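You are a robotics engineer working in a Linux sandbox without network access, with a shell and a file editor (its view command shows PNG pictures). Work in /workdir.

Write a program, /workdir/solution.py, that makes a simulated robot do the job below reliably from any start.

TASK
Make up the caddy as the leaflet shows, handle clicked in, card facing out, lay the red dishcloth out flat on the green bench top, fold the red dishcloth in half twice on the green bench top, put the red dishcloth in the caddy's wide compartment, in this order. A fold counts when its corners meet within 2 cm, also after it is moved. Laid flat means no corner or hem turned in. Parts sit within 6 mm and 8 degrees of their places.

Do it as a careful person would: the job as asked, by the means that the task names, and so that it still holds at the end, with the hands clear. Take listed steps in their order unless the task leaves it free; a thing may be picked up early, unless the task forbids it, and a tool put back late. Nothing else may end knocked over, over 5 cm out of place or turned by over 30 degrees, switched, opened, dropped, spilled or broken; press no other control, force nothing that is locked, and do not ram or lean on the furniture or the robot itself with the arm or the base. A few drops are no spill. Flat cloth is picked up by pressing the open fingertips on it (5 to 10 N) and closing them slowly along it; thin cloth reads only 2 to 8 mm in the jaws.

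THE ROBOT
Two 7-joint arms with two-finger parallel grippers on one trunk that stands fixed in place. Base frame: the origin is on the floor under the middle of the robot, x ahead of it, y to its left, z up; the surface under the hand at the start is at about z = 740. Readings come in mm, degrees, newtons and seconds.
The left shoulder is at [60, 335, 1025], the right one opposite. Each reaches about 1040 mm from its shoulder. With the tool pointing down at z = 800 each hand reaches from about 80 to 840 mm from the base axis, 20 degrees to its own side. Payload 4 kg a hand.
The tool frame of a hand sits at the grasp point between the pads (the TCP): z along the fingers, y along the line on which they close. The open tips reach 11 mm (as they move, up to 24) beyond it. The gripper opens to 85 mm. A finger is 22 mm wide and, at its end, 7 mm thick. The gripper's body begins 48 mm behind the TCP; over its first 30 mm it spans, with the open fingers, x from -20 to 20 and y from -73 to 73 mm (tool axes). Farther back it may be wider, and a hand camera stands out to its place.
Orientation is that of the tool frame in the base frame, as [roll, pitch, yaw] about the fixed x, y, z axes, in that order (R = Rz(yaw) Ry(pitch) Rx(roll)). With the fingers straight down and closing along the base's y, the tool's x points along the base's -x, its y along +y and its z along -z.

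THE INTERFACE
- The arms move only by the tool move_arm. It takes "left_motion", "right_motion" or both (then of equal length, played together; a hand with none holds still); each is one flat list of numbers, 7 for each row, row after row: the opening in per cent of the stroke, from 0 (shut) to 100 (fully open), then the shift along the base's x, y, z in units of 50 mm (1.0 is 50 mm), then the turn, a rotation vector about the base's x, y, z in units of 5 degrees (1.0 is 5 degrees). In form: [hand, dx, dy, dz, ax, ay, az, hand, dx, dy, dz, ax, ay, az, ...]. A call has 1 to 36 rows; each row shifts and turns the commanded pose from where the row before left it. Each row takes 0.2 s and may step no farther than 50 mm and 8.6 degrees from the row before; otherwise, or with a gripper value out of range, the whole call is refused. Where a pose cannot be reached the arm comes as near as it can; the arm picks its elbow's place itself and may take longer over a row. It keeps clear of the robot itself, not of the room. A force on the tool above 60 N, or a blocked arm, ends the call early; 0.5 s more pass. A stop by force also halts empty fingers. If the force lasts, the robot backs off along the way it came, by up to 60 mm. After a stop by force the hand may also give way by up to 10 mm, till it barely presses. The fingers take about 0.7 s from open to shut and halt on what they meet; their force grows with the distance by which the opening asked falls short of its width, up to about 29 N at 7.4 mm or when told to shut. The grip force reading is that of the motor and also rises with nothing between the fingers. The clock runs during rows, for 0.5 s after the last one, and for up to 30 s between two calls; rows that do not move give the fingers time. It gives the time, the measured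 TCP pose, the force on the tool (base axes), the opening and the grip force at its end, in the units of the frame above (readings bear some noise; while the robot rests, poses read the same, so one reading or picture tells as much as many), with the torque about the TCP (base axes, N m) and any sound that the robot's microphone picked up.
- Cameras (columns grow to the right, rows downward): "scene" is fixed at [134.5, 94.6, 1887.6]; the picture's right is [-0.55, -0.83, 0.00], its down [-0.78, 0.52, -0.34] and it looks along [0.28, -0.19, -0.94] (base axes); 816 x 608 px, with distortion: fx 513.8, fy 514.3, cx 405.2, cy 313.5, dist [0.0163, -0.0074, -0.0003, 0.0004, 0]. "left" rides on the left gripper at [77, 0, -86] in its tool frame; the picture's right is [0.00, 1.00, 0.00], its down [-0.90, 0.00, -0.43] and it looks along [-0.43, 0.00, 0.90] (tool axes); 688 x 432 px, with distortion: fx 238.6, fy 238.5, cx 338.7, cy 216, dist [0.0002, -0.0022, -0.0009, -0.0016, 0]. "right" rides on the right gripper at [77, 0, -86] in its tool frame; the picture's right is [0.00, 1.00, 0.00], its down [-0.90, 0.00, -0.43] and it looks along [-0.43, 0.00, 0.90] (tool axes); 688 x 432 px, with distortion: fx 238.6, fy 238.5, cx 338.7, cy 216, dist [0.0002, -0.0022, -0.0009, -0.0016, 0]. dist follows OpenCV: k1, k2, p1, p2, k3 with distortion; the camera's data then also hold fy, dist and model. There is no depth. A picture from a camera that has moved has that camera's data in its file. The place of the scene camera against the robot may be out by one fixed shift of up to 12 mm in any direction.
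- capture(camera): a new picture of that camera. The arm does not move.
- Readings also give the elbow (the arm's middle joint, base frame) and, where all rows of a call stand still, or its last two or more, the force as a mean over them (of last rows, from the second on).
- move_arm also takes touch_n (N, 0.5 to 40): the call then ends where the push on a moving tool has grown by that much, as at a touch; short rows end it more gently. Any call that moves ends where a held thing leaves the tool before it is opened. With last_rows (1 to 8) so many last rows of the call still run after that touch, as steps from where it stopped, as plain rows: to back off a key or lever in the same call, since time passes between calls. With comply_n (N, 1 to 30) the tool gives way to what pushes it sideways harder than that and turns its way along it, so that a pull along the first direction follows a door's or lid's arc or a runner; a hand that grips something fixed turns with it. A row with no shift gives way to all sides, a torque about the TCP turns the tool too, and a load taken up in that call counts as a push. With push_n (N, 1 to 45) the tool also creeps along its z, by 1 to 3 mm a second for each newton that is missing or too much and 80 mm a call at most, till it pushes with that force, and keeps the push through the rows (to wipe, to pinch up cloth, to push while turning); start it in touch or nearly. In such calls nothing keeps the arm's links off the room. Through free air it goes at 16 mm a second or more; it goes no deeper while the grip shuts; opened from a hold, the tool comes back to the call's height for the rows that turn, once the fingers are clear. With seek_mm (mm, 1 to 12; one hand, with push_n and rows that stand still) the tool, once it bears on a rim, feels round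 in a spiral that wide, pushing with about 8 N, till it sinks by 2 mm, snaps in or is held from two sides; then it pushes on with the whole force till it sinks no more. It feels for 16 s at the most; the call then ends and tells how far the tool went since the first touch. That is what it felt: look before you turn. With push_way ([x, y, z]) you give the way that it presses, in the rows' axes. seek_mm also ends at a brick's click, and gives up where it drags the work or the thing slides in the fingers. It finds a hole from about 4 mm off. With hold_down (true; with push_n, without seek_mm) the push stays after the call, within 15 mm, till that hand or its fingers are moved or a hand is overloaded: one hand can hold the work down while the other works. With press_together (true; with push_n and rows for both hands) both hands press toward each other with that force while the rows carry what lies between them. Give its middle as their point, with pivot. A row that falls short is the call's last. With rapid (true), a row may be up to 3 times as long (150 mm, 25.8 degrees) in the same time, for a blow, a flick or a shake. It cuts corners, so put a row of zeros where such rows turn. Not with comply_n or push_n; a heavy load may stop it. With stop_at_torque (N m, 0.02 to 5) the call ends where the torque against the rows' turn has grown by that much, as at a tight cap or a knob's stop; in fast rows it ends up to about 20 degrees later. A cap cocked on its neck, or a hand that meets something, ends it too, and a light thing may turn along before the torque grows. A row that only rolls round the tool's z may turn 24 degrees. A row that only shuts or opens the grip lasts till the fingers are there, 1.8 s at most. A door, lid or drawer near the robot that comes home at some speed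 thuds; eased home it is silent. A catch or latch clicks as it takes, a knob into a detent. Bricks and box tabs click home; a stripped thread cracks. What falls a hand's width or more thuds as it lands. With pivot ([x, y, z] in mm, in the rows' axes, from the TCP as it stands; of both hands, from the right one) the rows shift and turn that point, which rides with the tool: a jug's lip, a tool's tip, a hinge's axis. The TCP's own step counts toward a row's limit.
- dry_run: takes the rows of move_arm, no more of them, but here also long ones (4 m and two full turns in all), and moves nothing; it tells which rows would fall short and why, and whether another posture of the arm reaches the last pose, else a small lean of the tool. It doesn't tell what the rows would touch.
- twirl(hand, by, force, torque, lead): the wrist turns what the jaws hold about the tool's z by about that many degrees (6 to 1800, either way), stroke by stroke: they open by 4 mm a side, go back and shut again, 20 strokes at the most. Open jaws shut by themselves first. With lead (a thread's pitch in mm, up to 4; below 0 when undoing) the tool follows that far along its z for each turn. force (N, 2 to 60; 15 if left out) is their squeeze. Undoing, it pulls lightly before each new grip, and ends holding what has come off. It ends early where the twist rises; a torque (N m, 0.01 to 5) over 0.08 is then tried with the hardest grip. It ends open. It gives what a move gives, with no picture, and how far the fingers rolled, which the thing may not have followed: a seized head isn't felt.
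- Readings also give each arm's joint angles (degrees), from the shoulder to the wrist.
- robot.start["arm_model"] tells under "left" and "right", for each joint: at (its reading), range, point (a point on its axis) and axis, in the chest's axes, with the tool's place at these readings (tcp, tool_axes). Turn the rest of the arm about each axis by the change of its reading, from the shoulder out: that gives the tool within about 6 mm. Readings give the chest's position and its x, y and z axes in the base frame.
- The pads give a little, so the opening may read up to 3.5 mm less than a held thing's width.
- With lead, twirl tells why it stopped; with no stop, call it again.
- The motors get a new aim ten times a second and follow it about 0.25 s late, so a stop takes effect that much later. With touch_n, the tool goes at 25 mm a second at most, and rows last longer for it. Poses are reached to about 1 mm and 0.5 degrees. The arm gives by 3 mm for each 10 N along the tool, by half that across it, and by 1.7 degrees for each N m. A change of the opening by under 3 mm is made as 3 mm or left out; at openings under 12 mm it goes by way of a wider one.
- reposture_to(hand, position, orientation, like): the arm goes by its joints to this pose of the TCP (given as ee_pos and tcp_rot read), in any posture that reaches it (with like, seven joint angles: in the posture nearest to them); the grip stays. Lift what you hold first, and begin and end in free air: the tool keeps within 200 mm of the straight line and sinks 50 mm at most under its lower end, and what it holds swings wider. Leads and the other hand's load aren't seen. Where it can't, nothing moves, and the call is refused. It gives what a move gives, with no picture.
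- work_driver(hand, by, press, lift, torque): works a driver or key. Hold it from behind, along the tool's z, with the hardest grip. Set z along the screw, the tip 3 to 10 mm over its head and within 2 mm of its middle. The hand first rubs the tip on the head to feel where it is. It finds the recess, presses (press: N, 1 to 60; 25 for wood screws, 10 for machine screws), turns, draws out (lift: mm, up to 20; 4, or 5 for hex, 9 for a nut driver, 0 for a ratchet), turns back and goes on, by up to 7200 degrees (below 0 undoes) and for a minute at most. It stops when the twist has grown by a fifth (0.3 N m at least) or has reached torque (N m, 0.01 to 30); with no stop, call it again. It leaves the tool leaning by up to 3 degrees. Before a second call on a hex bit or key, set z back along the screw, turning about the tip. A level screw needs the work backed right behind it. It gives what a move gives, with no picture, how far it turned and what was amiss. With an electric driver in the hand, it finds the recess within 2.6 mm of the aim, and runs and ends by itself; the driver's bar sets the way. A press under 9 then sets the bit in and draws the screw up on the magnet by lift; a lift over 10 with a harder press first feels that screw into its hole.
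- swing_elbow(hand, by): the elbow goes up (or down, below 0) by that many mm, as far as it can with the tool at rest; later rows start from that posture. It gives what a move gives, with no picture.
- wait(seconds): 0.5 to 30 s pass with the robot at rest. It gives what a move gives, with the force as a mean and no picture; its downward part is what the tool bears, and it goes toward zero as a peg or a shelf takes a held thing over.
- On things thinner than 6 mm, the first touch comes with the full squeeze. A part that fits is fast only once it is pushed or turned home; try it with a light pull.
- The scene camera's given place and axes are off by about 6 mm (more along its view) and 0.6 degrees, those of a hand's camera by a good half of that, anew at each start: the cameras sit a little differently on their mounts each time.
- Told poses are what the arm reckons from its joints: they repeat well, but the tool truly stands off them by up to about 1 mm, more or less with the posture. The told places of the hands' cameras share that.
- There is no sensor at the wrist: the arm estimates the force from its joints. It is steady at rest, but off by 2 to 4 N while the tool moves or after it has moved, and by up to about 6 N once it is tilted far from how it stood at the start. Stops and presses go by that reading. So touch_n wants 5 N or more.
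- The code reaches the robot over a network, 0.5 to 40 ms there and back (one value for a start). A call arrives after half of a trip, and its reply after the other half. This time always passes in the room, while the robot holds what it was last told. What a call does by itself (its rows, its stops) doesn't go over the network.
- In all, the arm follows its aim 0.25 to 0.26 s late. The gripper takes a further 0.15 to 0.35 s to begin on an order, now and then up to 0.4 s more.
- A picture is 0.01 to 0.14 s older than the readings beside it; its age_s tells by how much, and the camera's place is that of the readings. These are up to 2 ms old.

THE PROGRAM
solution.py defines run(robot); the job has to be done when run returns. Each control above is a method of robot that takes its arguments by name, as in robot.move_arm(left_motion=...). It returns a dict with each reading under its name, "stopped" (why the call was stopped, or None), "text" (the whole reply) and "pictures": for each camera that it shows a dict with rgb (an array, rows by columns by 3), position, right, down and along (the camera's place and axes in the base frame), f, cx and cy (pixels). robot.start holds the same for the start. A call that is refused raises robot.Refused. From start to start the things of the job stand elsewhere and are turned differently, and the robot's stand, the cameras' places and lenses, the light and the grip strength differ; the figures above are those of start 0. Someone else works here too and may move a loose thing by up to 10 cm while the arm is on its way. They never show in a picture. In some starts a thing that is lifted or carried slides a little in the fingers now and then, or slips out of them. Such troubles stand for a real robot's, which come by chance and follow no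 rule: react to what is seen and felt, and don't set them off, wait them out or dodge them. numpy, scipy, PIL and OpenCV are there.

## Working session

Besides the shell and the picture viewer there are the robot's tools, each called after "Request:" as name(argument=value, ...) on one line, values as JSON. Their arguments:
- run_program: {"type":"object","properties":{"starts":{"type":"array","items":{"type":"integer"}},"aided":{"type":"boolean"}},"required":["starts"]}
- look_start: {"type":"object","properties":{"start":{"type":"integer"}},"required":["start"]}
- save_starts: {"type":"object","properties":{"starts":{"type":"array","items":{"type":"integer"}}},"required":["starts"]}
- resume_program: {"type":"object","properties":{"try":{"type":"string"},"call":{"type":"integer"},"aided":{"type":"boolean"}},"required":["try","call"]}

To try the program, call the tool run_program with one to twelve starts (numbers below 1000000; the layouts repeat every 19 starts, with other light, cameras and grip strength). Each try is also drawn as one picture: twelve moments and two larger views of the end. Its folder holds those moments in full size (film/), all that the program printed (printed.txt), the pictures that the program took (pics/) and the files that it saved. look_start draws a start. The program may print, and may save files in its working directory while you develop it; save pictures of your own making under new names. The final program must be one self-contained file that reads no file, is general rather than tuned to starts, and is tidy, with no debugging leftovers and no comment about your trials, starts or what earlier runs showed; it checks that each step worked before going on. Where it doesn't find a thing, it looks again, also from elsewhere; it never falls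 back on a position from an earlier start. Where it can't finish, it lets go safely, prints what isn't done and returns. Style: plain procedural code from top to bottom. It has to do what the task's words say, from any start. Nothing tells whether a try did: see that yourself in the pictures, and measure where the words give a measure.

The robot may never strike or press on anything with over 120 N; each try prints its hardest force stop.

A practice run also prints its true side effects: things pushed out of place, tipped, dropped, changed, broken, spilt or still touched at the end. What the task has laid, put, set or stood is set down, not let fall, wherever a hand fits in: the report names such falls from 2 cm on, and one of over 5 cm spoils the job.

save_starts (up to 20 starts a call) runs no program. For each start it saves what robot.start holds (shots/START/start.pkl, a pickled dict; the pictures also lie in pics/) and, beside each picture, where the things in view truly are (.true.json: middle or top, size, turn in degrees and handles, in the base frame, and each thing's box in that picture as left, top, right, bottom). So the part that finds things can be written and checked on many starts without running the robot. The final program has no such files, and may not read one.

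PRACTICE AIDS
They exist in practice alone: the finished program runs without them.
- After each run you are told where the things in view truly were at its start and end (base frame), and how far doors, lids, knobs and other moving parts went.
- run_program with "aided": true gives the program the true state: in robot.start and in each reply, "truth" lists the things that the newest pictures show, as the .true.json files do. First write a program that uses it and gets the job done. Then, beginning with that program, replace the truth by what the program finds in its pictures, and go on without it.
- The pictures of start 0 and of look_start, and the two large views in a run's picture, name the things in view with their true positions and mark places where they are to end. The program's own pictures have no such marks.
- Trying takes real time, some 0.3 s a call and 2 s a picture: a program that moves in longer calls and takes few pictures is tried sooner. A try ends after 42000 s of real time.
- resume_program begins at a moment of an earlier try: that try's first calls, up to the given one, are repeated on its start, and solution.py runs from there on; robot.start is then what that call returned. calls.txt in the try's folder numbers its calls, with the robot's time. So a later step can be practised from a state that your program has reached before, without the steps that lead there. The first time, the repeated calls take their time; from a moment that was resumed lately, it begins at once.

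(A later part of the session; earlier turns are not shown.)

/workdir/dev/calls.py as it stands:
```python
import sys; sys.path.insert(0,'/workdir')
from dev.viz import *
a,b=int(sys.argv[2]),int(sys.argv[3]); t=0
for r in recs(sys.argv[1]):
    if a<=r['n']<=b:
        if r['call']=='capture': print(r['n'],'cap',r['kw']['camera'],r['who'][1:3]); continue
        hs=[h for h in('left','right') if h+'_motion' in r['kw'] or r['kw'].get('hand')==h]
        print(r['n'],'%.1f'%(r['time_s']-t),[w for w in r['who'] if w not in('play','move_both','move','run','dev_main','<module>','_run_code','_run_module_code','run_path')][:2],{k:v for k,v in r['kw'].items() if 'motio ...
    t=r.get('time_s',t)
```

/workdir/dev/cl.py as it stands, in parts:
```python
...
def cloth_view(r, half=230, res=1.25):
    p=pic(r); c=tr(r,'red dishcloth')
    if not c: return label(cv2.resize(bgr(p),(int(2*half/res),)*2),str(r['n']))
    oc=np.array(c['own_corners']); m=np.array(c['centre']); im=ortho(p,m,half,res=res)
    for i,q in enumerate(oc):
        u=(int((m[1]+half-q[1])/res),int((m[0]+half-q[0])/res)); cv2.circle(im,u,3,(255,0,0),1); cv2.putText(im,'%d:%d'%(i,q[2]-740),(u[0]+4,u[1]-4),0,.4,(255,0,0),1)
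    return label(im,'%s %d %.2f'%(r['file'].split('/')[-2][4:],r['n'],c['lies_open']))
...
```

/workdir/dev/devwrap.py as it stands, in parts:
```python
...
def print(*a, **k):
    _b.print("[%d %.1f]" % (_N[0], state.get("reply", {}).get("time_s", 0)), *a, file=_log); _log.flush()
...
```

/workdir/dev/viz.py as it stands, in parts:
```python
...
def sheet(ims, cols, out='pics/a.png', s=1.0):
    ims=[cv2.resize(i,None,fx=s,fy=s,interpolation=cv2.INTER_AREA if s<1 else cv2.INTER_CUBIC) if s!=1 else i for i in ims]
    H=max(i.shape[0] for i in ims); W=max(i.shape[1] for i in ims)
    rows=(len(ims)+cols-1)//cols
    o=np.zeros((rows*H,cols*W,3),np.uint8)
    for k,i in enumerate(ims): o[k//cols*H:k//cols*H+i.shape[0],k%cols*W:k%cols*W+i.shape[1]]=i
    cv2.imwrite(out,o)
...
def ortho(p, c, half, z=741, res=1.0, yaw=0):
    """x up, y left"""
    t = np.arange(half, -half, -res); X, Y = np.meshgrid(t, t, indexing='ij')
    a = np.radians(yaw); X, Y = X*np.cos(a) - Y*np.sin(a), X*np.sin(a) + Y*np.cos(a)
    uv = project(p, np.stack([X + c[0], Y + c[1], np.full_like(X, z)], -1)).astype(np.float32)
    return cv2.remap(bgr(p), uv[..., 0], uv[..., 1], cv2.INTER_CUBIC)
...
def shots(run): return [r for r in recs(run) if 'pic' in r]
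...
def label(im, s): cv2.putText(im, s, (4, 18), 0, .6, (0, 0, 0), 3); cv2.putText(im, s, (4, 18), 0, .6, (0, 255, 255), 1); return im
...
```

```bash
cd /workdir; for s in 3 10 18 8; do echo "=== $s"; cat runs/024_start$s/log.txt | cut -c1-220 | tail -25; done
```

```text
=== 3
         ~~~~~~~~^^^^^^^^^^^^^^^
  File "solution.py", line 1265, in dev_main
    fold_cloth()
    ~~~~~~~~~~^^
  File "solution.py", line 1187, in fold_cloth
    cloth = lay_out_flat()
  File "solution.py", line 1117, in lay_out_flat
    way, trailed = AHEAD, open_out(cloth, trailed)
                          ~~~~~~~~^^^^^^^^^^^^^^^^
  File "solution.py", line 1081, in open_out
    elif hold_two_corners(hand, corner):
         ~~~~~~~~~~~~~~~~^^^^^^^^^^^^^^
  File "solution.py", line 1045, in hold_two_corners
    pinch_corner(hand, corner, 180)
    ~~~~~~~~~~~~^^^^^^^^^^^^^^^^^^^
  File "solution.py", line 1028, in pinch_corner
    pinch({hand: pose(place, 0, nearest_yaw(hand, place, angle_of(corner["inward"]) + 90, near=yaw))})
    ~~~~~^^^^^^^^^^^^^^^^^^^^^^^^^^^^^^^^^^^^^^^^^^^^^^^^^^^^^^^^^^^^^^^^^^^^^^^^^^^^^^^^^^^^^^^^^^^^^
  File "solution.py", line 952, in pinch
    move_both({h: [aside[h]] * (len(spots) - 1) + above[h] for h in spots})
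    ~~~~~~~~~^^^^^^^^^^^^^^^^^^^^^^^^^^^^^^^^^^^^^^^^^^^^^^^^^^^^^^^^^^^^^^
  File "solution.py", line 170, in move_both
    raise Trouble(f"the {hand} arm did not get where it was sent")
<run_path>.Trouble: the right arm did not get where it was sent

=== 10
         ~~~~~~~~^^^^^^^^^^^^^^^
  File "solution.py", line 1265, in dev_main
    fold_cloth()
    ~~~~~~~~~~^^
  File "solution.py", line 1187, in fold_cloth
    cloth = lay_out_flat()
  File "solution.py", line 1117, in lay_out_flat
    way, trailed = AHEAD, open_out(cloth, trailed)
                          ~~~~~~~~^^^^^^^^^^^^^^^^
  File "solution.py", line 1081, in open_out
    elif hold_two_corners(hand, corner):
         ~~~~~~~~~~~~~~~~^^^^^^^^^^^^^^
  File "solution.py", line 1045, in hold_two_corners
    pinch_corner(hand, corner, 180)
    ~~~~~~~~~~~~^^^^^^^^^^^^^^^^^^^
  File "solution.py", line 1028, in pinch_corner
    pinch({hand: pose(place, 0, nearest_yaw(hand, place, angle_of(corner["inward"]) + 90, near=yaw))})
    ~~~~~^^^^^^^^^^^^^^^^^^^^^^^^^^^^^^^^^^^^^^^^^^^^^^^^^^^^^^^^^^^^^^^^^^^^^^^^^^^^^^^^^^^^^^^^^^^^^
  File "solution.py", line 952, in pinch
    move_both({h: [aside[h]] * (len(spots) - 1) + above[h] for h in spots})
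    ~~~~~~~~~^^^^^^^^^^^^^^^^^^^^^^^^^^^^^^^^^^^^^^^^^^^^^^^^^^^^^^^^^^^^^^
  File "solution.py", line 170, in move_both
    raise Trouble(f"the {hand} arm did not get where it was sent")
<run_path>.Trouble: the right arm did not get where it was sent

=== 18
         ~~~~~~~~^^^^^^^^^^^^^^^
  File "solution.py", line 1265, in dev_main
    fold_cloth()
    ~~~~~~~~~~^^
  File "solution.py", line 1187, in fold_cloth
    cloth = lay_out_flat()
  File "solution.py", line 1117, in lay_out_flat
    way, trailed = AHEAD, open_out(cloth, trailed)
                          ~~~~~~~~^^^^^^^^^^^^^^^^
  File "solution.py", line 1081, in open_out
    elif hold_two_corners(hand, corner):
         ~~~~~~~~~~~~~~~~^^^^^^^^^^^^^^
  File "solution.py", line 1045, in hold_two_corners
    pinch_corner(hand, corner, 180)
    ~~~~~~~~~~~~^^^^^^^^^^^^^^^^^^^
  File "solution.py", line 1028, in pinch_corner
    pinch({hand: pose(place, 0, nearest_yaw(hand, place, angle_of(corner["inward"]) + 90, near=yaw))})
    ~~~~~^^^^^^^^^^^^^^^^^^^^^^^^^^^^^^^^^^^^^^^^^^^^^^^^^^^^^^^^^^^^^^^^^^^^^^^^^^^^^^^^^^^^^^^^^^^^^
  File "solution.py", line 952, in pinch
    move_both({h: [aside[h]] * (len(spots) - 1) + above[h] for h in spots})
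    ~~~~~~~~~^^^^^^^^^^^^^^^^^^^^^^^^^^^^^^^^^^^^^^^^^^^^^^^^^^^^^^^^^^^^^^
  File "solution.py", line 170, in move_both
    raise Trouble(f"the {hand} arm did not get where it was sent")
<run_path>.Trouble: the right arm did not get where it was sent

=== 8
         ~~~~~~~~^^^^^^^^^^^^^^^
  File "solution.py", line 1265, in dev_main
    fold_cloth()
    ~~~~~~~~~~^^
  File "solution.py", line 1187, in fold_cloth
    cloth = lay_out_flat()
  File "solution.py", line 1117, in lay_out_flat
    way, trailed = AHEAD, open_out(cloth, trailed)
                          ~~~~~~~~^^^^^^^^^^^^^^^^
  File "solution.py", line 1081, in open_out
    elif hold_two_corners(hand, corner):
         ~~~~~~~~~~~~~~~~^^^^^^^^^^^^^^
  File "solution.py", line 1045, in hold_two_corners
    pinch_corner(hand, corner, 180)
    ~~~~~~~~~~~~^^^^^^^^^^^^^^^^^^^
  File "solution.py", line 1028, in pinch_corner
    pinch({hand: pose(place, 0, nearest_yaw(hand, place, angle_of(corner["inward"]) + 90, near=yaw))})
    ~~~~~^^^^^^^^^^^^^^^^^^^^^^^^^^^^^^^^^^^^^^^^^^^^^^^^^^^^^^^^^^^^^^^^^^^^^^^^^^^^^^^^^^^^^^^^^^^^^
  File "solution.py", line 952, in pinch
    move_both({h: [aside[h]] * (len(spots) - 1) + above[h] for h in spots})
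    ~~~~~~~~~^^^^^^^^^^^^^^^^^^^^^^^^^^^^^^^^^^^^^^^^^^^^^^^^^^^^^^^^^^^^^^
  File "solution.py", line 170, in move_both
    raise Trouble(f"the {hand} arm did not get where it was sent")
<run_path>.Trouble: the right arm did not get where it was sent
```

```bash
cd /workdir; for s in 3 10 18 8; do echo "=== $s"; grep '^\[' runs/024_start$s/log.txt | cut -c1-200 | grep -v -e spot -e calibrate -e "caddy grip" -e Traceback| tail -22; n=$(grep '^\[' runs/024_start$s/log.txt | tail -1 | sed 's/\[\([0-9]*\).*/\1/'); python dev/calls.py runs/024_start$s $((n-1)) $n j | cut -c1-600; done
```

```text
=== 3
[16 38.3] bench 221 -539
[16 38.3] heap [312. -33.] [526. 164.]
[63 131.0] STATE {'front': np.int64(221), 'middle': array([401. ,   5.2]), 'tray edge': np.float64(284.7240297498362), 'caddy': array([ 385.5, -409.3,    0.5]), 'mount': {'left': array([-0.6,  3.8,  3
[65 134.8]    see: area 0.38 whole ['3:37/f6', '2:2/f3'] open 0.35
[65 134.8] open_out right [430.5 -71.4] 2
65 cap left ['look', 'view_cloth']
66 3.2 ['pinch', 'pinch_corner'] {} r n15 [428.8, -95.2, 882.3] w42.0 F[0.8, -0.8, 1.0] j[65, 35, 50, 104, -31, 57, 2]  right hand out of reach, approached as far as the arm can: row 12 (row 12: the arm would meet the other arm; short by 30.0 mm and 7.0 degrees)
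=== 10
[16 39.0] bench 270 -535
[16 39.0] heap [396. -66.] [592. 136.]
[52 104.5] STATE {'front': np.int64(270), 'middle': array([450. ,   0.8]), 'tray edge': np.float64(272.2284272071055), 'caddy': array([ 433.7, -405.6,    0.6]), 'mount': {'left': array([ 0.7, -0.5, -3
[54 108.2]    see: area 0.40 whole ['2:3/f8'] open 0.38
[54 108.2] open_out right [ 389.  -138.1] 1
54 cap left ['look', 'view_cloth']
55 4.0 ['pinch', 'pinch_corner'] {} r n18 [410.3, -112.3, 871.3] w42.0 F[-0.8, -1.0, 0.5] j[23, 28, -12, 107, 8, 46, -71]  right hand out of reach, approached as far as the arm can: row 16 (row 16: the arm would meet the other arm; short by 5.0 mm and 2.0 degrees)
=== 18
[16 37.7] bench 224 -539
[16 37.7] heap [ 367. -110.] [600. 120.]
[52 104.6] STATE {'front': np.int64(224), 'middle': array([404. ,   2.6]), 'tray edge': np.float64(278.2534107186727), 'caddy': array([ 389.3, -408.2,    0.1]), 'mount': {'left': array([ 0.1,  2.2,  2
[54 108.3]    see: area 0.39 CUT ['3:52/f4', '1:2/f5', '2:2/f2'] open 0.39
[56 109.8]    see: area 0.42 whole ['3:51/f6', '1:5/f7', '2:2/f3'] open 0.39
[56 109.8] open_out right [ 557.7 -105.9] 3
56 cap left ['look', 'view_cloth']
57 2.9 ['pinch', 'pinch_corner'] {} r n12 [540.3, -88.8, 873.7] w41.6 F[-1.0, -0.5, 0.6] j[30, 40, 6, 82, -4, 59, -5]  right hand out of reach, approached as far as the arm can: row 10 (row 10: the arm would meet the other arm; short by 20.0 mm and 4.0 degrees)
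=== 8
[60 114.2] trail left
[62 118.1]       cloth 483,-66,30 458,-117,151 456,-124,388 482,-179,144 d [133, 237, 251, 160, 363, 66] open 0.13
[65 124.7]    see: area 0.44 whole ['2:114/f30', '3:1/f3', '0:67/f22', '0:3/f6'] open 0.41
[65 124.7] hem 60
[71 134.5]    see: area 0.46 whole ['2:63/f25', '3:1/f5'] open 0.43
[71 134.5] open_out left [584.  114.3] 1
[75 142.7] pinch [('left', array([552.4, 125.5, 765.3, 250.3]), 2.9, array([1.7, 1. , 6.8]))]
[76 143.9] lifted [('left', 2.9)]
[76 143.9] trail left
[78 148.9]       cloth 461,-167,163 521,-130,42 526,-91,173 510,-119,389 d [140, 136, 218, 236, 100, 347] open 0.15
[81 155.6]    see: area 0.45 whole ['2:55/f18'] open 0.44
[81 155.6] hem 0
[87 165.4]    see: area 0.44 whole ['0:3/f10', '2:58/f24'] open 0.42
[87 165.4] open_out left [425.3  91.5] 1
[91 173.1] pinch [('left', array([451.5, 115.8, 765.5, 133.7]), 2.9, array([ 0. , -1.3,  7.1]))]
[92 174.2] lifted [('left', 2.3)]
[92 174.2] trail left
[94 178.6]       cloth 505,-120,393 505,-146,137 564,-123,35 470,-165,167 d [257, 120, 167, 233, 362, 49] open 0.12
[97 185.2]    see: area 0.37 whole [] open 0.36
[97 185.2] hem 0
[103 195.2]    see: area 0.38 whole [] open 0.36
[103 195.2] open_out right [549.  -46.7] 0
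103 cap left ['look', 'view_cloth']
104 3.4 ['pinch', 'pinch_corner'] {} r n15 [530.6, -34.1, 874.5] w42.3 F[0.7, -0.4, 0.3] j[24, 43, -14, 77, 11, 61, -20]  right hand out of reach, approached as far as the arm can: row 13 (row 13: the arm would meet the other arm; short by 22.0 mm and 2.0 degrees)
```

```bash
cd /workdir; for s in 0 12; do echo "=== $s"; grep '^\[' runs/024_start$s/log.txt | cut -c1-190 | grep -v -e spot -e calibrate -e "caddy grip" -e Traceback -e lifted -e trail; n=$(grep '^\[' runs/024_start$s/log.txt | tail -1 | sed 's/\[\([0-9]*\).*/\1/'); python dev/calls.py runs/024_start$s $((n-1)) $n j | cut -c1-600; done
```

```text
=== 0
[16 39.0] bench 223 -632
[16 39.0] heap [ 389. -109.] [607.  79.]
[52 109.0] STATE {'front': np.int64(223), 'middle': array([403. , -78.6]), 'tray edge': np.float64(167.55941714307255), 'caddy': array([ 386.8, -459.7,    0.2]), 'mount': {'left': array([ 1.
[54 113.0]    see: area 0.32 CUT ['3:46/f14', '0:47/f31', '1:1/f5', '2:1/f6'] open 0.32
[56 114.7]    see: area 0.35 whole ['3:43/f4', '1:3/f7', '2:4/f15'] open 0.32
[56 114.7] open_out left [610.7  45.5] 2
[60 122.6] pinch [('left', array([583.2,  22.5, 767. , 128.9]), 3.8, array([ 0.7, -1.4,  6.6]))]
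[63 131.5]       cloth 326,-238,172 412,-344,106 483,-277,236 418,-242,382 d [151, 162, 163, 229, 173, 294] open 0.17
[66 138.5]    see: area 0.43 whole ['1:1/f3'] open 0.44
[66 138.5] hem 93
[70 146.7] pinch [('right', array([463.8, -68.2, 767.7, 145. ]), 3.2, array([-0.3,  2.6,  6.6]))]
[72 151.1]       cloth 199,-53,81 208,-222,231 285,-66,184 245,56,259 d [226, 180, 148, 213, 134, 281] open 0.25
[73 154.1] laid [('left', array([532.9,  56.9, 800.4]), 2.6), ('right', array([ 532.6, -213.3,  799.5]), 2.9)]
[73 154.1]       cloth 328,-47,6 490,-230,1 515,-61,3 525,58,18 d [244, 170, 120, 223, 187, 290] open 0.5
[77 160.4]    see: area 0.11 CUT ['0:4/f4', '0:106/f8'] open 0.43
[81 169.1] pinch [('right', array([382.2, -43.6, 765.5,  99.8]), 2.6, array([-1. ,  2.5,  6.4]))]
[83 173.0]       cloth 529,-198,254 543,-156,29 492,77,90 529,22,243 d [229, 246, 166, 220, 322, 278] open 0.13
[84 176.1] laid [('left', array([298.2,  34.6, 774.9]), 2.6), ('right', array([ 297.7, -191.4,  775.7]), 2.6)]
[84 176.1]       cloth 288,-199,1 522,-159,3 456,121,1 307,24,1 d [237, 287, 177, 223, 361, 282] open 0.7
[89 187.5]    see: area 0.79 whole ['2:2/f4', '1:1/f2'] open 0.74
[89 187.5] lay_by_edge [1. 0.]
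[93 198.0] pinch [('left', array([424.1,  86.3, 765.8, 295.8]), 2.9, array([1.2, 0. , 7.2])), ('right', array([ 480.7, -157.3,  765.5,  109.2]), 3.2, array([-2.7,  1.1,  6.9]))]
[95 202.1]       cloth 238,-230,24 259,-230,232 254,67,228 267,45,29 d [209, 297, 200, 276, 360, 341] open 0.1
[96 205.2] laid [('left', array([472.6,  52.2, 766.9]), 2.9), ('right', array([ 472.9, -209.9,  766.6]), 2.9)]
[96 205.2]       cloth 250,-229,1 496,-209,9 472,66,0 256,55,1 d [246, 276, 216, 284, 369, 356] open 0.81
[103 220.5]    see: area 0.93 whole ['3:2/f7', '1:11/f13', '0:2/f8'] open 0.9
[103 220.5] lay_by_edge [-1. -0.]
[107 230.5] pinch [('left', array([300.2,  37.1, 765.5, 269.7]), 2.9, array([1.6, 0.9, 7.9])), ('right', array([ 299.4, -218.8,  765.6,   88.6]), 2.6, array([-1.5,  0.4,  7.1]))]
[109 234.8]       cloth 536,-227,235 558,-218,21 548,70,23 540,51,232 d [215, 288, 210, 278, 365, 342] open 0.12
[110 238.6] laid [('left', array([333.3,  51.9, 767.7]), 2.9), ('right', array([ 334.7, -209.6,  767.7]), 2.6)]
[110 238.6]       cloth 307,-227,1 560,-216,11 534,72,1 309,50,10 d [253, 289, 226, 277, 375, 365] open 0.83
[117 255.7]    see: area 0.99 whole ['3:1/f9', '1:6/f8', '0:5/f6'] open 0.96
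[117 255.7] lay_by_edge [-1. -0.]
[121 266.4] pinch [('left', array([303.1,  50. , 766. , 278.6]), 2.9, array([ 0.8, -0.6,  6.2])), ('right', array([ 294.1, -208.8,  765.7,   85. ]), 2.9, array([-1.3,  2.2,  8. ]))]
[123 270.7]       cloth 539,-227,231 548,-217,21 538,71,24 533,54,236 d [210, 288, 212, 281, 362, 346] open 0.1
[124 273.9] laid [('left', array([333.3,  53.5, 767.5]), 2.9), ('right', array([ 333.4, -209. ,  766.8]), 2.9)]
[124 273.9]       cloth 305,-226,1 556,-203,16 536,73,1 309,54,11 d [252, 277, 228, 280, 377, 356] open 0.84
[131 290.8]    see: area 0.98 whole ['3:1/f9', '0:5/f6'] open 0.95
[131 290.8] lay_by_edge [-1. -0.]
[135 302.3] pinch [('left', array([301.3,  49.2, 766.2, 277.2]), 3.2, array([-0.3, -0.7,  6.2])), ('right', array([ 296.3, -207.2,  765.5,   86.9]), 2.9, array([-2.2,  1.8,  8.2]))]
[137 306.5]       cloth 536,-227,234 559,-216,21 549,67,24 534,58,268 d [214, 283, 244, 287, 361, 369] open 0.14
[138 309.6] laid [('left', array([332.6,  52. , 768. ]), 2.9), ('right', array([ 332.8, -210.1,  767.4]), 2.9)]
[138 309.6]       cloth 305,-227,1 557,-202,15 536,73,1 311,58,15 d [253, 276, 225, 285, 378, 357] open 0.85
[145 326.0]    see: area 0.98 whole ['3:2/f8', '0:5/f6'] open 0.95
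[145 326.0] lay_by_edge [-1. -0.]
[149 336.1] pinch [('left', array([299.5,  50.8, 765.9, 273.2]), 3.5, array([ 1.1, -0.2,  6.8])), ('right', array([ 295.6, -210.2,  765.4,   85.2]), 2.9, array([-2.8,  1.2,  7.6]))]
[151 340.3]       cloth 532,-226,238 558,-214,22 548,68,28 529,54,242 d [217, 282, 215, 280, 361, 347] open 0.14
[152 343.4] laid [('left', array([332.6,  51.6, 767.2]), 2.9), ('right', array([ 334. , -210.2,  766.9]), 2.9)]
[152 343.4]       cloth 306,-227,1 558,-201,15 537,74,1 309,52,11 d [253, 276, 229, 279, 379, 355] open 0.84
[159 359.3]    see: area 0.97 whole ['3:1/f8', '0:5/f6'] open 0.94
[159 359.3] lay_by_edge [-1. -0.]
[163 369.4] pinch [('left', array([303.4,  50. , 766.2, 278. ]), 3.2, array([0.8, 0.2, 6.8])), ('right', array([ 298.4, -208.5,  765.5,   85.6]), 2.9, array([-1.8,  0.5,  9.4]))]
[165 373.4]       cloth 534,-227,235 585,-213,24 566,70,27 532,58,269 d [217, 283, 244, 287, 364, 369] open 0.19
[166 376.6] laid [('left', array([333.9,  51.9, 767.3]), 2.9), ('right', array([ 332.8, -209.3,  767.9]), 2.9)]
[166 376.6]       cloth 305,-226,1 549,-203,10 526,71,1 312,58,16 d [245, 275, 214, 284, 370, 352] open 0.81
[173 393.2]    see: area 0.97 whole ['3:1/f10', '0:5/f6'] open 0.94
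[173 393.2] lay_by_edge [-1. -0.]
[177 403.0] pinch [('left', array([301.9,  52.2, 765.7, 273.6]), 2.9, array([ 3.1, -1.9,  7.4])), ('right', array([ 295.9, -209.2,  765.5,   84.8]), 2.9, array([-1.7,  1.4,  8. ]))]
[179 407.1]       cloth 530,-226,241 579,-216,24 557,68,25 540,51,232 d [222, 284, 208, 277, 365, 340] open 0.16
[180 410.4] laid [('left', array([334. ,  52.5, 767.7]), 2.9), ('right', array([ 333.6, -209.1,  767.3]), 2.9)]
[180 410.4]       cloth 305,-225,1 545,-200,13 524,74,1 309,51,10 d [241, 275, 216, 276, 370, 344] open 0.78
[187 426.2]    see: area 0.96 whole ['3:1/f13', '0:6/f7'] open 0.92
[187 426.2] lay_by_edge [-1. -0.]
[191 436.2] pinch [('left', array([301.5,  54.5, 766.1, 279.6]), 4.8, array([1. , 0.8, 5.7])), ('right', array([ 296.8, -205.4,  765.7,   84. ]), 2.6, array([0.2, 0.1, 6.5]))]
[193 440.4]       cloth 534,-230,234 561,-204,22 555,78,40 528,60,244 d [215, 282, 206, 290, 364, 346] open 0.15
[194 443.7] laid [('left', array([333.7,  51.9, 767.8]), 3.5), ('right', array([ 333.1, -209.9,  767.9]), 2.6)]
[194 443.7]       cloth 305,-229,1 550,-196,12 508,75,1 308,61,4 d [247, 274, 200, 290, 365, 353] open 0.81
[201 459.7]    see: area 0.98 whole ['3:2/f11', '0:4/f6'] open 0.93
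[201 459.7] lay_by_edge [-1. -0.]
[205 469.6] pinch [('left', array([290.5,  47.7, 765.7, 273.6]), 2.9, array([1.5, 0.2, 7.6])), ('right', array([ 295.5, -209. ,  765.6,   91.1]), 2.6, array([-2.3,  2.4,  7.4]))]
[207 473.6]       cloth 536,-227,234 578,-215,24 562,69,29 539,51,232 d [214, 284, 205, 278, 360, 339] open 0.17
[208 476.9] laid [('left', array([333. ,  52.6, 768.1]), 2.9), ('right', array([ 333.4, -209.2,  767. ]), 2.6)]
[208 476.9]       cloth 305,-226,1 547,-198,13 525,76,1 308,51,9 d [243, 275, 218, 277, 373, 345] open 0.81
[215 492.6]    see: area 0.94 whole ['3:0/f16', '0:5/f6'] open 0.91
[215 492.6] open_out right [ 253.1 -215.1] 1
[219 501.3] pinch [('right', array([ 279.7, -192. ,  765.6,  131.9]), 2.6, array([-2.4,  0.8,  6.7]))]
[222 510.4]       cloth 394,59,388 417,75,138 457,157,61 349,46,182 d [251, 119, 196, 211, 347, 86] open 0.13
[225 517.4]    see: area 0.40 whole ['3:59/f32'] open 0.38
[225 517.4] hem 0
[231 527.0]    see: area 0.42 whole ['3:60/f30'] open 0.39
[231 527.0] open_out left [461.   34.4] 0
[235 534.5] pinch [('left', array([447.6,  -1.1, 766.1, 157.1]), 3.2, array([-0.1, -0.9,  8.3]))]
[238 540.4]       cloth 480,-283,51 435,-219,146 421,-221,396 424,-214,177 d [123, 250, 219, 154, 355, 33] open 0.1
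[241 547.4]    see: area 0.41 whole [] open 0.39
[241 547.4] hem 0
[247 558.2]    see: area 0.44 whole [] open 0.42
[247 558.2] open_out right [ 503.  -179.6] 0
247 cap left ['look', 'view_cloth']
248 2.9 ['pinch', 'pinch_corner'] {} r n12 [487.7, -166.3, 876.8] w42.2 F[-0.7, 2.4, 1.4] j[-15, 47, -62, 98, 46, 64, -45]  right hand out of reach, approached as far as the arm can: row 10 (row 10: the arm would meet the other arm; short by 22.0 mm and 3.0 degrees)
=== 12
[16 37.0] bench 224 -436
[16 37.0] heap [442.  83.] [639. 281.]
[52 108.9] STATE {'front': np.int64(224), 'middle': array([404. , 102.6]), 'tray edge': np.float64(375.4134285113197), 'caddy': array([ 390.9, -305.3,   -0.5]), 'mount': {'left': array([ 3.1
[55 116.0]    see: area 0.23 CUT ['2:74/f15'] open 0.32
[57 117.7]    see: area 0.34 whole [] open 0.32
[57 117.7] open_out left [637.5 251.1] 0
[61 125.5] pinch [('left', array([610.8, 227.4, 766.3, 129.9]), 3.2, array([-0.3,  0.6,  7.4]))]
[64 131.2]       cloth 385,-54,177 404,-74,77 446,-103,201 425,-53,393 d [103, 134, 199, 219, 81, 317] open 0.15
[70 141.1]    see: area 0.47 whole ['3:37/f27', '0:127/f36', '2:42/f8', '2:3/f13', '0:75/f39'] open 0.42
[70 141.1] open_out left [515.2 195.3] 2
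[74 149.7] pinch [('left', array([481.1, 199.6, 768.2, 262.9]), 4.1, array([0.9, 1.4, 7.8]))]
[77 155.6]       cloth 392,-111,73 360,-24,191 367,-69,413 411,-41,168 d [150, 226, 250, 119, 343, 58] open 0.12
[80 162.6]    see: area 0.44 whole ['0:1/f4'] open 0.42
[80 162.6] hem 140
[84 170.6] pinch [('right', array([452.4,  99.4, 766.1, 123.4]), 2.7, array([-1.7,  0.9,  6.5]))]
[86 175.3]       cloth 278,-54,195 232,143,71 257,198,278 253,82,149 d [237, 215, 173, 145, 266, 101] open 0.16
[87 178.3] laid [('left', array([534.7, 230.9, 798.7]), 2.7), ('right', array([533.4, -26.6, 798.8]), 2.7)]
[87 178.3]       cloth 488,-79,1 342,168,2 544,195,45 421,85,1 d [286, 208, 170, 177, 283, 114] open 0.52
[91 184.7]    see: area 0.18 CUT ['2:114/f17', '1:3/f3'] open 0.56
[95 193.5] pinch [('right', array([375. , 170.9, 765.7,  88.4]), 2.7, array([0.2, 0.5, 6. ]))]
[97 197.3]       cloth 569,-64,34 529,-9,248 544,177,280 513,101,64 d [224, 189, 231, 176, 345, 214] open 0.13
[98 200.7] laid [('left', array([302.3, 215.5, 776.3]), 2.7), ('right', array([301.7,  -9.7, 774.8]), 2.7)]
[98 200.7]       cloth 526,-53,1 285,-10,1 314,185,30 415,195,1 d [244, 199, 105, 271, 320, 242] open 0.63
[103 212.3]    see: area 0.68 whole ['0:3/f2', '1:57/f22'] open 0.65
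[103 212.3] open_out right [528.5 -50.6] 1
[107 221.5] pinch [('right', array([502.4, -27.3, 765.8, 230. ]), 0.0, array([1.5, 0.3, 6.7]))]
[108 222.6] SLIPPED
[112 233.1]    see: area 0.70 whole ['0:2/f8'] open 0.67
[112 233.1] open_out right [531.9 -52.9] 1
[116 242.2] pinch [('right', array([507. , -30. , 765.9, 229. ]), 1.2, array([ 0.5, -0.2,  6.7]))]
[119 249.7]       cloth 548,-68,1 278,-36,1 336,180,54 435,176,1 d [271, 229, 112, 268, 330, 263] open 0.67
[122 255.8]    see: area 0.67 CUT [] open 0.67
[122 255.8] hem 0
[128 265.4]    see: area 0.70 whole ['0:4/f7'] open 0.67
[128 265.4] open_out right [546.8 -64.3] 1
[132 274.2] pinch [('right', array([521.6, -41.9, 765.5, 230.5]), 0.0, array([-1.1, -0.2,  6.9]))]
[133 275.3] SLIPPED
[137 286.3]    see: area 0.71 whole ['0:2/f5'] open 0.67
[137 286.3] open_out left [323.  185.6] 0
[141 293.7] pinch [('left', array([341.6, 152.4, 768.5, 210.2]), 5.3, array([ 1. , -1.3,  7. ]))]
[144 299.0]       cloth 424,-104,90 328,-88,198 417,-62,445 386,-57,228 d [145, 263, 219, 150, 357, 72] open 0.15
[147 306.4]    see: area 0.43 whole ['0:1/f5'] open 0.43
[147 306.4] hem 103
[151 314.0] pinch [('right', array([464.8, 119.4, 766.1, 144.3]), 2.7, array([-0.9, -0.8,  7.5]))]
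[153 318.6]       cloth 266,-54,211 199,167,124 271,254,313 235,100,146 d [246, 220, 230, 170, 324, 79] open 0.17
[154 321.6] laid [('left', array([533.9, 237.4, 798.9]), 3.6), ('right', array([534. , -31.8, 799.8]), 2.7)]
[154 321.6]       cloth 512,-71,1 379,170,1 547,259,73 420,98,1 d [275, 203, 217, 192, 339, 82] open 0.41
[158 328.0]    see: area 0.12 CUT [] open 0.44
[162 336.8] pinch [('right', array([413.5, 131.3, 766.4,  92. ]), 2.7, array([ 0.1, -1.4,  7.2]))]
[164 340.4]       cloth 539,-66,69 533,25,216 537,245,292 471,186,80 d [172, 232, 229, 261, 382, 219] open 0.15
[165 343.5] laid [('left', array([299.6, 218.5, 774.8]), 2.0), ('right', array([299.9, -12.6, 774.5]), 2.7)]
[165 343.5]       cloth 465,-67,11 322,11,3 306,249,26 480,199,1 d [163, 239, 182, 266, 354, 245] open 0.59
[170 354.8]    see: area 0.69 whole ['3:3/f5'] open 0.64
[170 354.8] open_out left [477.  200.6] 1
[174 362.7] pinch [('left', array([451.1, 176. , 765.4, 132.6]), 2.7, array([-0.5,  0.8,  6.6]))]
[177 368.0]       cloth 424,-19,170 403,-93,58 391,-113,181 404,-47,384 d [135, 125, 213, 216, 100, 329] open 0.16
[180 375.4]    see: area 0.37 whole ['1:93/f24', '1:44/f12'] open 0.38
[180 375.4] hem 85
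[184 382.9] pinch [('right', array([384.5,  91.3, 768.5, 219.1]), 4.4, array([-0.1,  0.8,  6.8]))]
[186 388.9]       cloth 284,78,148 261,-21,225 239,63,124 229,237,269 d [127, 133, 226, 207, 53, 263] open 0.18
[187 391.8] laid [('left', array([532.5, 235.8, 800.2]), 2.4), ('right', array([532.2, -31.6, 800.6]), 2.0)]
[187 391.8]       cloth 464,93,1 513,-33,3 399,51,5 519,232,21 d [135, 141, 217, 150, 77, 265] open 0.33
[191 398.1]    see: nothing
[197 410.3]    see: area 0.15 CUT ['3:50/f12'] open 0.28
[199 412.0]    see: area 0.30 CUT ['3:47/f13', '0:16/f16'] open 0.28
[201 413.7]    see: area 0.30 whole [] open 0.28
[201 413.7] open_out left [556.5  36.6] 0
[205 421.2] pinch [('left', array([551.6,  71.9, 766.9, 188.2]), 4.4, array([ 1.3, -0.5,  6.5]))]
[208 426.7]       cloth 443,-70,72 321,-56,213 394,-69,377 483,-42,186 d [186, 179, 212, 124, 308, 164] open 0.1
[211 434.4]    see: area 0.37 whole ['0:2/f5'] open 0.38
[211 434.4] hem 126
[215 442.2] pinch [('right', array([371. , 129.6, 765.9, 234.5]), 3.2, array([0.6, 0. , 7.8]))]
216 1.1 ['pinch', 'hold_two_corners'] {} r n3 [369.0, 128.7, 786.2] w3.2 F[-1.4, 1.3, 1.8] j[37, 54, -35, 82, 35, 55, -27] 
217 4.3 ['lay', 'hold_two_corners'] {} l n19 [255.5, 221.1, 1043.1] w2.7 F[2.3, -23.3, 4.4] j[-4, 6, -35, 105, 1, 89, -120] r n19 [251.2, -14.0, 1041.1] w3.2 F[-2.2, 24.5, -1.9] j[46, 9, -14, 98, 2, 72, -149] 
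```

```bash
cd /workdir; cat dev/viz.py; python - <<'E'
import sys; sys.path.insert(0,'/workdir')
from dev.cl import *
ims=[cloth_view(r,res=1.1,half=200) for r in shots('runs/024_start0') if r['n'] in (89,103,117,131,145,173,201,215)]
sheet(ims,4)
E
```

```text
import cv2, numpy as np, pickle, glob
def load(f): return pickle.load(open(f,'rb'))['pic']
def bgr(p): return np.ascontiguousarray(p['rgb'][:,:,::-1])
def sheet(ims, cols, out='pics/a.png', s=1.0):
    ims=[cv2.resize(i,None,fx=s,fy=s,interpolation=cv2.INTER_AREA if s<1 else cv2.INTER_CUBIC) if s!=1 else i for i in ims]
    H=max(i.shape[0] for i in ims); W=max(i.shape[1] for i in ims)
    rows=(len(ims)+cols-1)//cols
    o=np.zeros((rows*H,cols*W,3),np.uint8)
    for k,i in enumerate(ims): o[k//cols*H:k//cols*H+i.shape[0],k%cols*W:k%cols*W+i.shape[1]]=i
    cv2.imwrite(out,o)
def project(p, P):
    d = np.asarray(P, float) - p['position']
    z = d @ p['along']; x = d @ p['right'] / z; y = d @ p['down'] / z
    k1, k2, p1, p2, k3 = p['dist']; r2 = x*x + y*y; g = 1 + k1*r2 + k2*r2*r2
    return np.stack([p['cx'] + p['f']*(x*g + 2*p1*x*y + p2*(r2 + 2*x*x)), p['cy'] + p['fy']*(y*g + p1*(r2 + 2*y*y) + 2*p2*x*y)], -1)
def ortho(p, c, half, z=741, res=1.0, yaw=0):
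    """x up, y left"""
    t = np.arange(half, -half, -res); X, Y = np.meshgrid(t, t, indexing='ij')
    a = np.radians(yaw); X, Y = X*np.cos(a) - Y*np.sin(a), X*np.sin(a) + Y*np.cos(a)
    uv = project(p, np.stack([X + c[0], Y + c[1], np.full_like(X, z)], -1)).astype(np.float32)
    return cv2.remap(bgr(p), uv[..., 0], uv[..., 1], cv2.INTER_CUBIC)
def recs(run):
    o = []
    with open(run + '/rec.pkl', 'rb') as f:
        while True:
            try: r = pickle.load(f)
            except EOFError: break
            if 'pic' in r: r['file'] = run + '/p%03d.png' % r['n']
            o.append(r)
    return o
def pic(r):
    p = dict(r['pic']); p['rgb'] = np.ascontiguousarray(cv2.imread(r['file'])[:, :, ::-1]); p['position']=np.array(p['position'],float); p['free rows']=245; p['axes']=np.stack([p[k] for k in ('right','down','along')],1); return p
def shots(run): return [r for r in recs(run) if 'pic' in r]
def tr(r, name): return next((t for t in r.get('truth', []) if t['name'] == name), None)
def label(im, s): cv2.putText(im, s, (4, 18), 0, .6, (0, 0, 0), 3); cv2.putText(im, s, (4, 18), 0, .6, (0, 255, 255), 1); return im
def lib():
    g = {}; exec(''.join(open(f).read() for f in sorted(glob.glob('/workdir/src/*.py'))), g)
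    import types; m = types.ModuleType('m'); m.__dict__.update(g); return m
def planar(p, O, A, B, ra, rb, res=0.25, grid=10):
    """image on the plane O + a A + b B; a to the right, b up"""
    a = np.arange(ra[0], ra[1], res); b = np.arange(rb[1], rb[0], -res); X, Y = np.meshgrid(a, b)
    uv = project(p, np.asarray(O) + X[..., None]*np.asarray(A) + Y[..., None]*np.asarray(B)).astype(np.float32)
    im = cv2.remap(bgr(p), uv[..., 0], uv[..., 1], cv2.INTER_CUBIC)
    if grid:
        for v in range(int(np.ceil(ra[0]/grid))*grid, int(ra[1]), grid):
            x = int((v-ra[0])/res); cv2.line(im, (x, 0), (x, 6), (0, 0, 255), 1)
            if v % (2*grid) == 0: cv2.putText(im, str(v), (x-10, 18), 0, .38, (0, 0, 255), 1)
            for w in range(int(np.ceil(rb[0]/grid))*grid, int(rb[1]), grid):
                y = int((rb[1]-w)/res); im[min(y, im.shape[0]-1), min(x, im.shape[1]-1)] = (0, 0, 255); 
                cv2.circle(im, (x, y), 1, (0, 0, 255), -1) if v % (2*grid) == 0 and w % (2*grid) == 0 else None
        for w in range(int(np.ceil(rb[0]/grid))*grid, int(rb[1]), grid):
            y = int((rb[1]-w)/res); cv2.line(im, (0, y), (6, y), (0, 0, 255), 1)
            if w % (2*grid) == 0: cv2.putText(im, str(w), (8, y+4), 0, .38, (0, 0, 255), 1)
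    return im
def axes2(yaw):
    a = np.radians(yaw); return np.array([np.cos(a), np.sin(a), 0]), np.array([-np.sin(a), np.cos(a), 0])
```

View /workdir/pics/a.png

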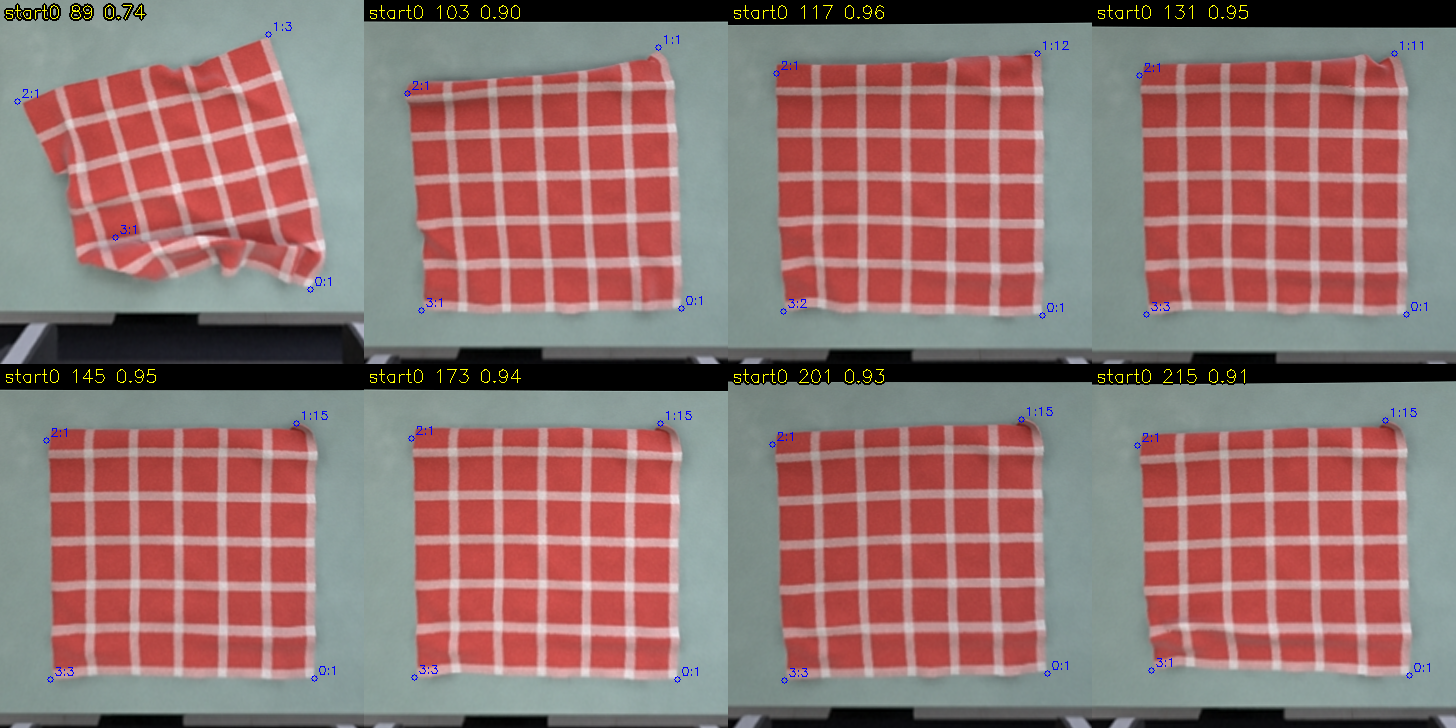

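```bash
cd /workdir; python - <<'E'
import sys; sys.path.insert(0,'/workdir')
from dev.cl import *
ims=[]
R=[r for r in shots('runs/024_start0') if r['n'] in (89,103,117,131,145,215)]
for k in (1,2,3):
  for r in R:
    p=pic(r); c=tr(r,'red dishcloth'); oc=np.array(c['own_corners'])
    im=ortho(p,oc[k],50,res=0.42); cv2.circle(im,(119,119),3,(255,0,0),1)
    ims.append(label(im,'%d c%d z%d'%(r['n'],k,oc[k][2]-740)))
sheet(ims,6)
print(c)
E
```

```text
{'name': 'red dishcloth', 'centre': [397.0, -71.0, 743.0], 'corners': [[260.0, 64.0, 741.0], [254.0, -220.0, 741.0], [529.0, -206.0, 753.0], [521.0, 79.0, 741.0]], 'top_z': 755.0, 'own_corners': [[254.0, -220.0, 741.0], [535.0, -194.0, 755.0], [507.0, 79.0, 741.0], [260.0, 64.0, 741.0]], 'lies_open': 0.91}
```

View /workdir/pics/a.png

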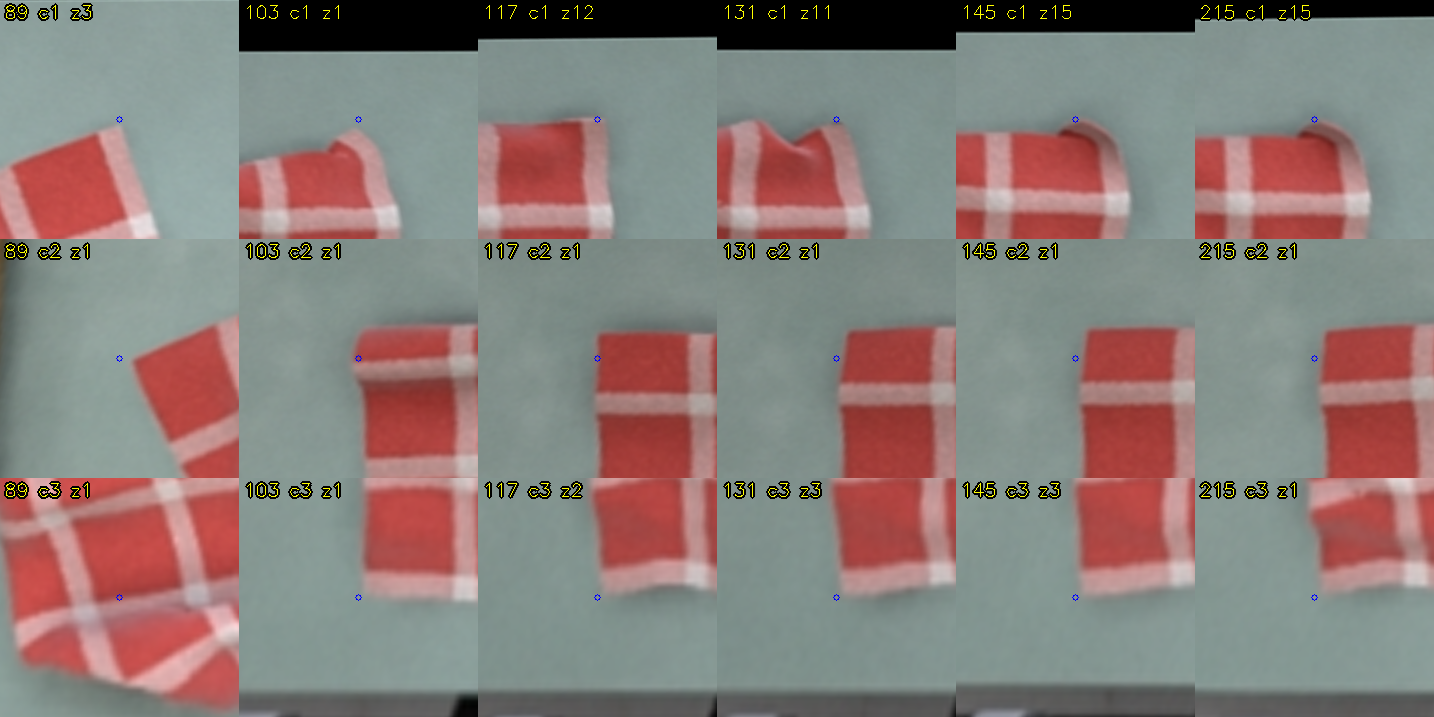

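```bash
cd /workdir; python - <<'E'
import sys; sys.path.insert(0,'/workdir')
from dev.cl import *
ims=[cloth_view(r,res=1.6,half=220) for r in shots('runs/024_start12') if r['n']>=57 and r['n'] not in (197,199,122,128)]
ims+=[cloth_view(r,res=1.6,half=220) for r in shots('runs/024_start8') if r['n']>=54]
print(len(ims))
sheet(ims,6)
E
grep '^\[' runs/024_start8/log.txt | cut -c1-190 | grep -v -e spot -e calibrate -e "caddy grip" -e Traceback -e lifted -e trail | head -12
```

```text
21
[16 37.6] bench 323 -485
[16 37.6] heap [463.   4.] [666. 222.]
[52 98.3] STATE {'front': np.int64(323), 'middle': array([503. ,  58.3]), 'tray edge': np.float64(336.90061516056886), 'caddy': array([ 489.3, -355.2,    0.4]), 'mount': {'left': array([ 1.2
[55 105.7]    see: area 0.34 whole ['2:3/f11'] open 0.31
[55 105.7] open_out left [551.6   3.3] 1
[59 113.1] pinch [('left', array([566.7,  36.3, 767.3, 155.7]), 1.2, array([ 3.6, -0.7,  6.8]))]
[62 118.1]       cloth 483,-66,30 458,-117,151 456,-124,388 482,-179,144 d [133, 237, 251, 160, 363, 66] open 0.13
[65 124.7]    see: area 0.44 whole ['2:114/f30', '3:1/f3', '0:67/f22', '0:3/f6'] open 0.41
[65 124.7] hem 60
[71 134.5]    see: area 0.46 whole ['2:63/f25', '3:1/f5'] open 0.43
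[71 134.5] open_out left [584.  114.3] 1
[75 142.7] pinch [('left', array([552.4, 125.5, 765.3, 250.3]), 2.9, array([1.7, 1. , 6.8]))]
```

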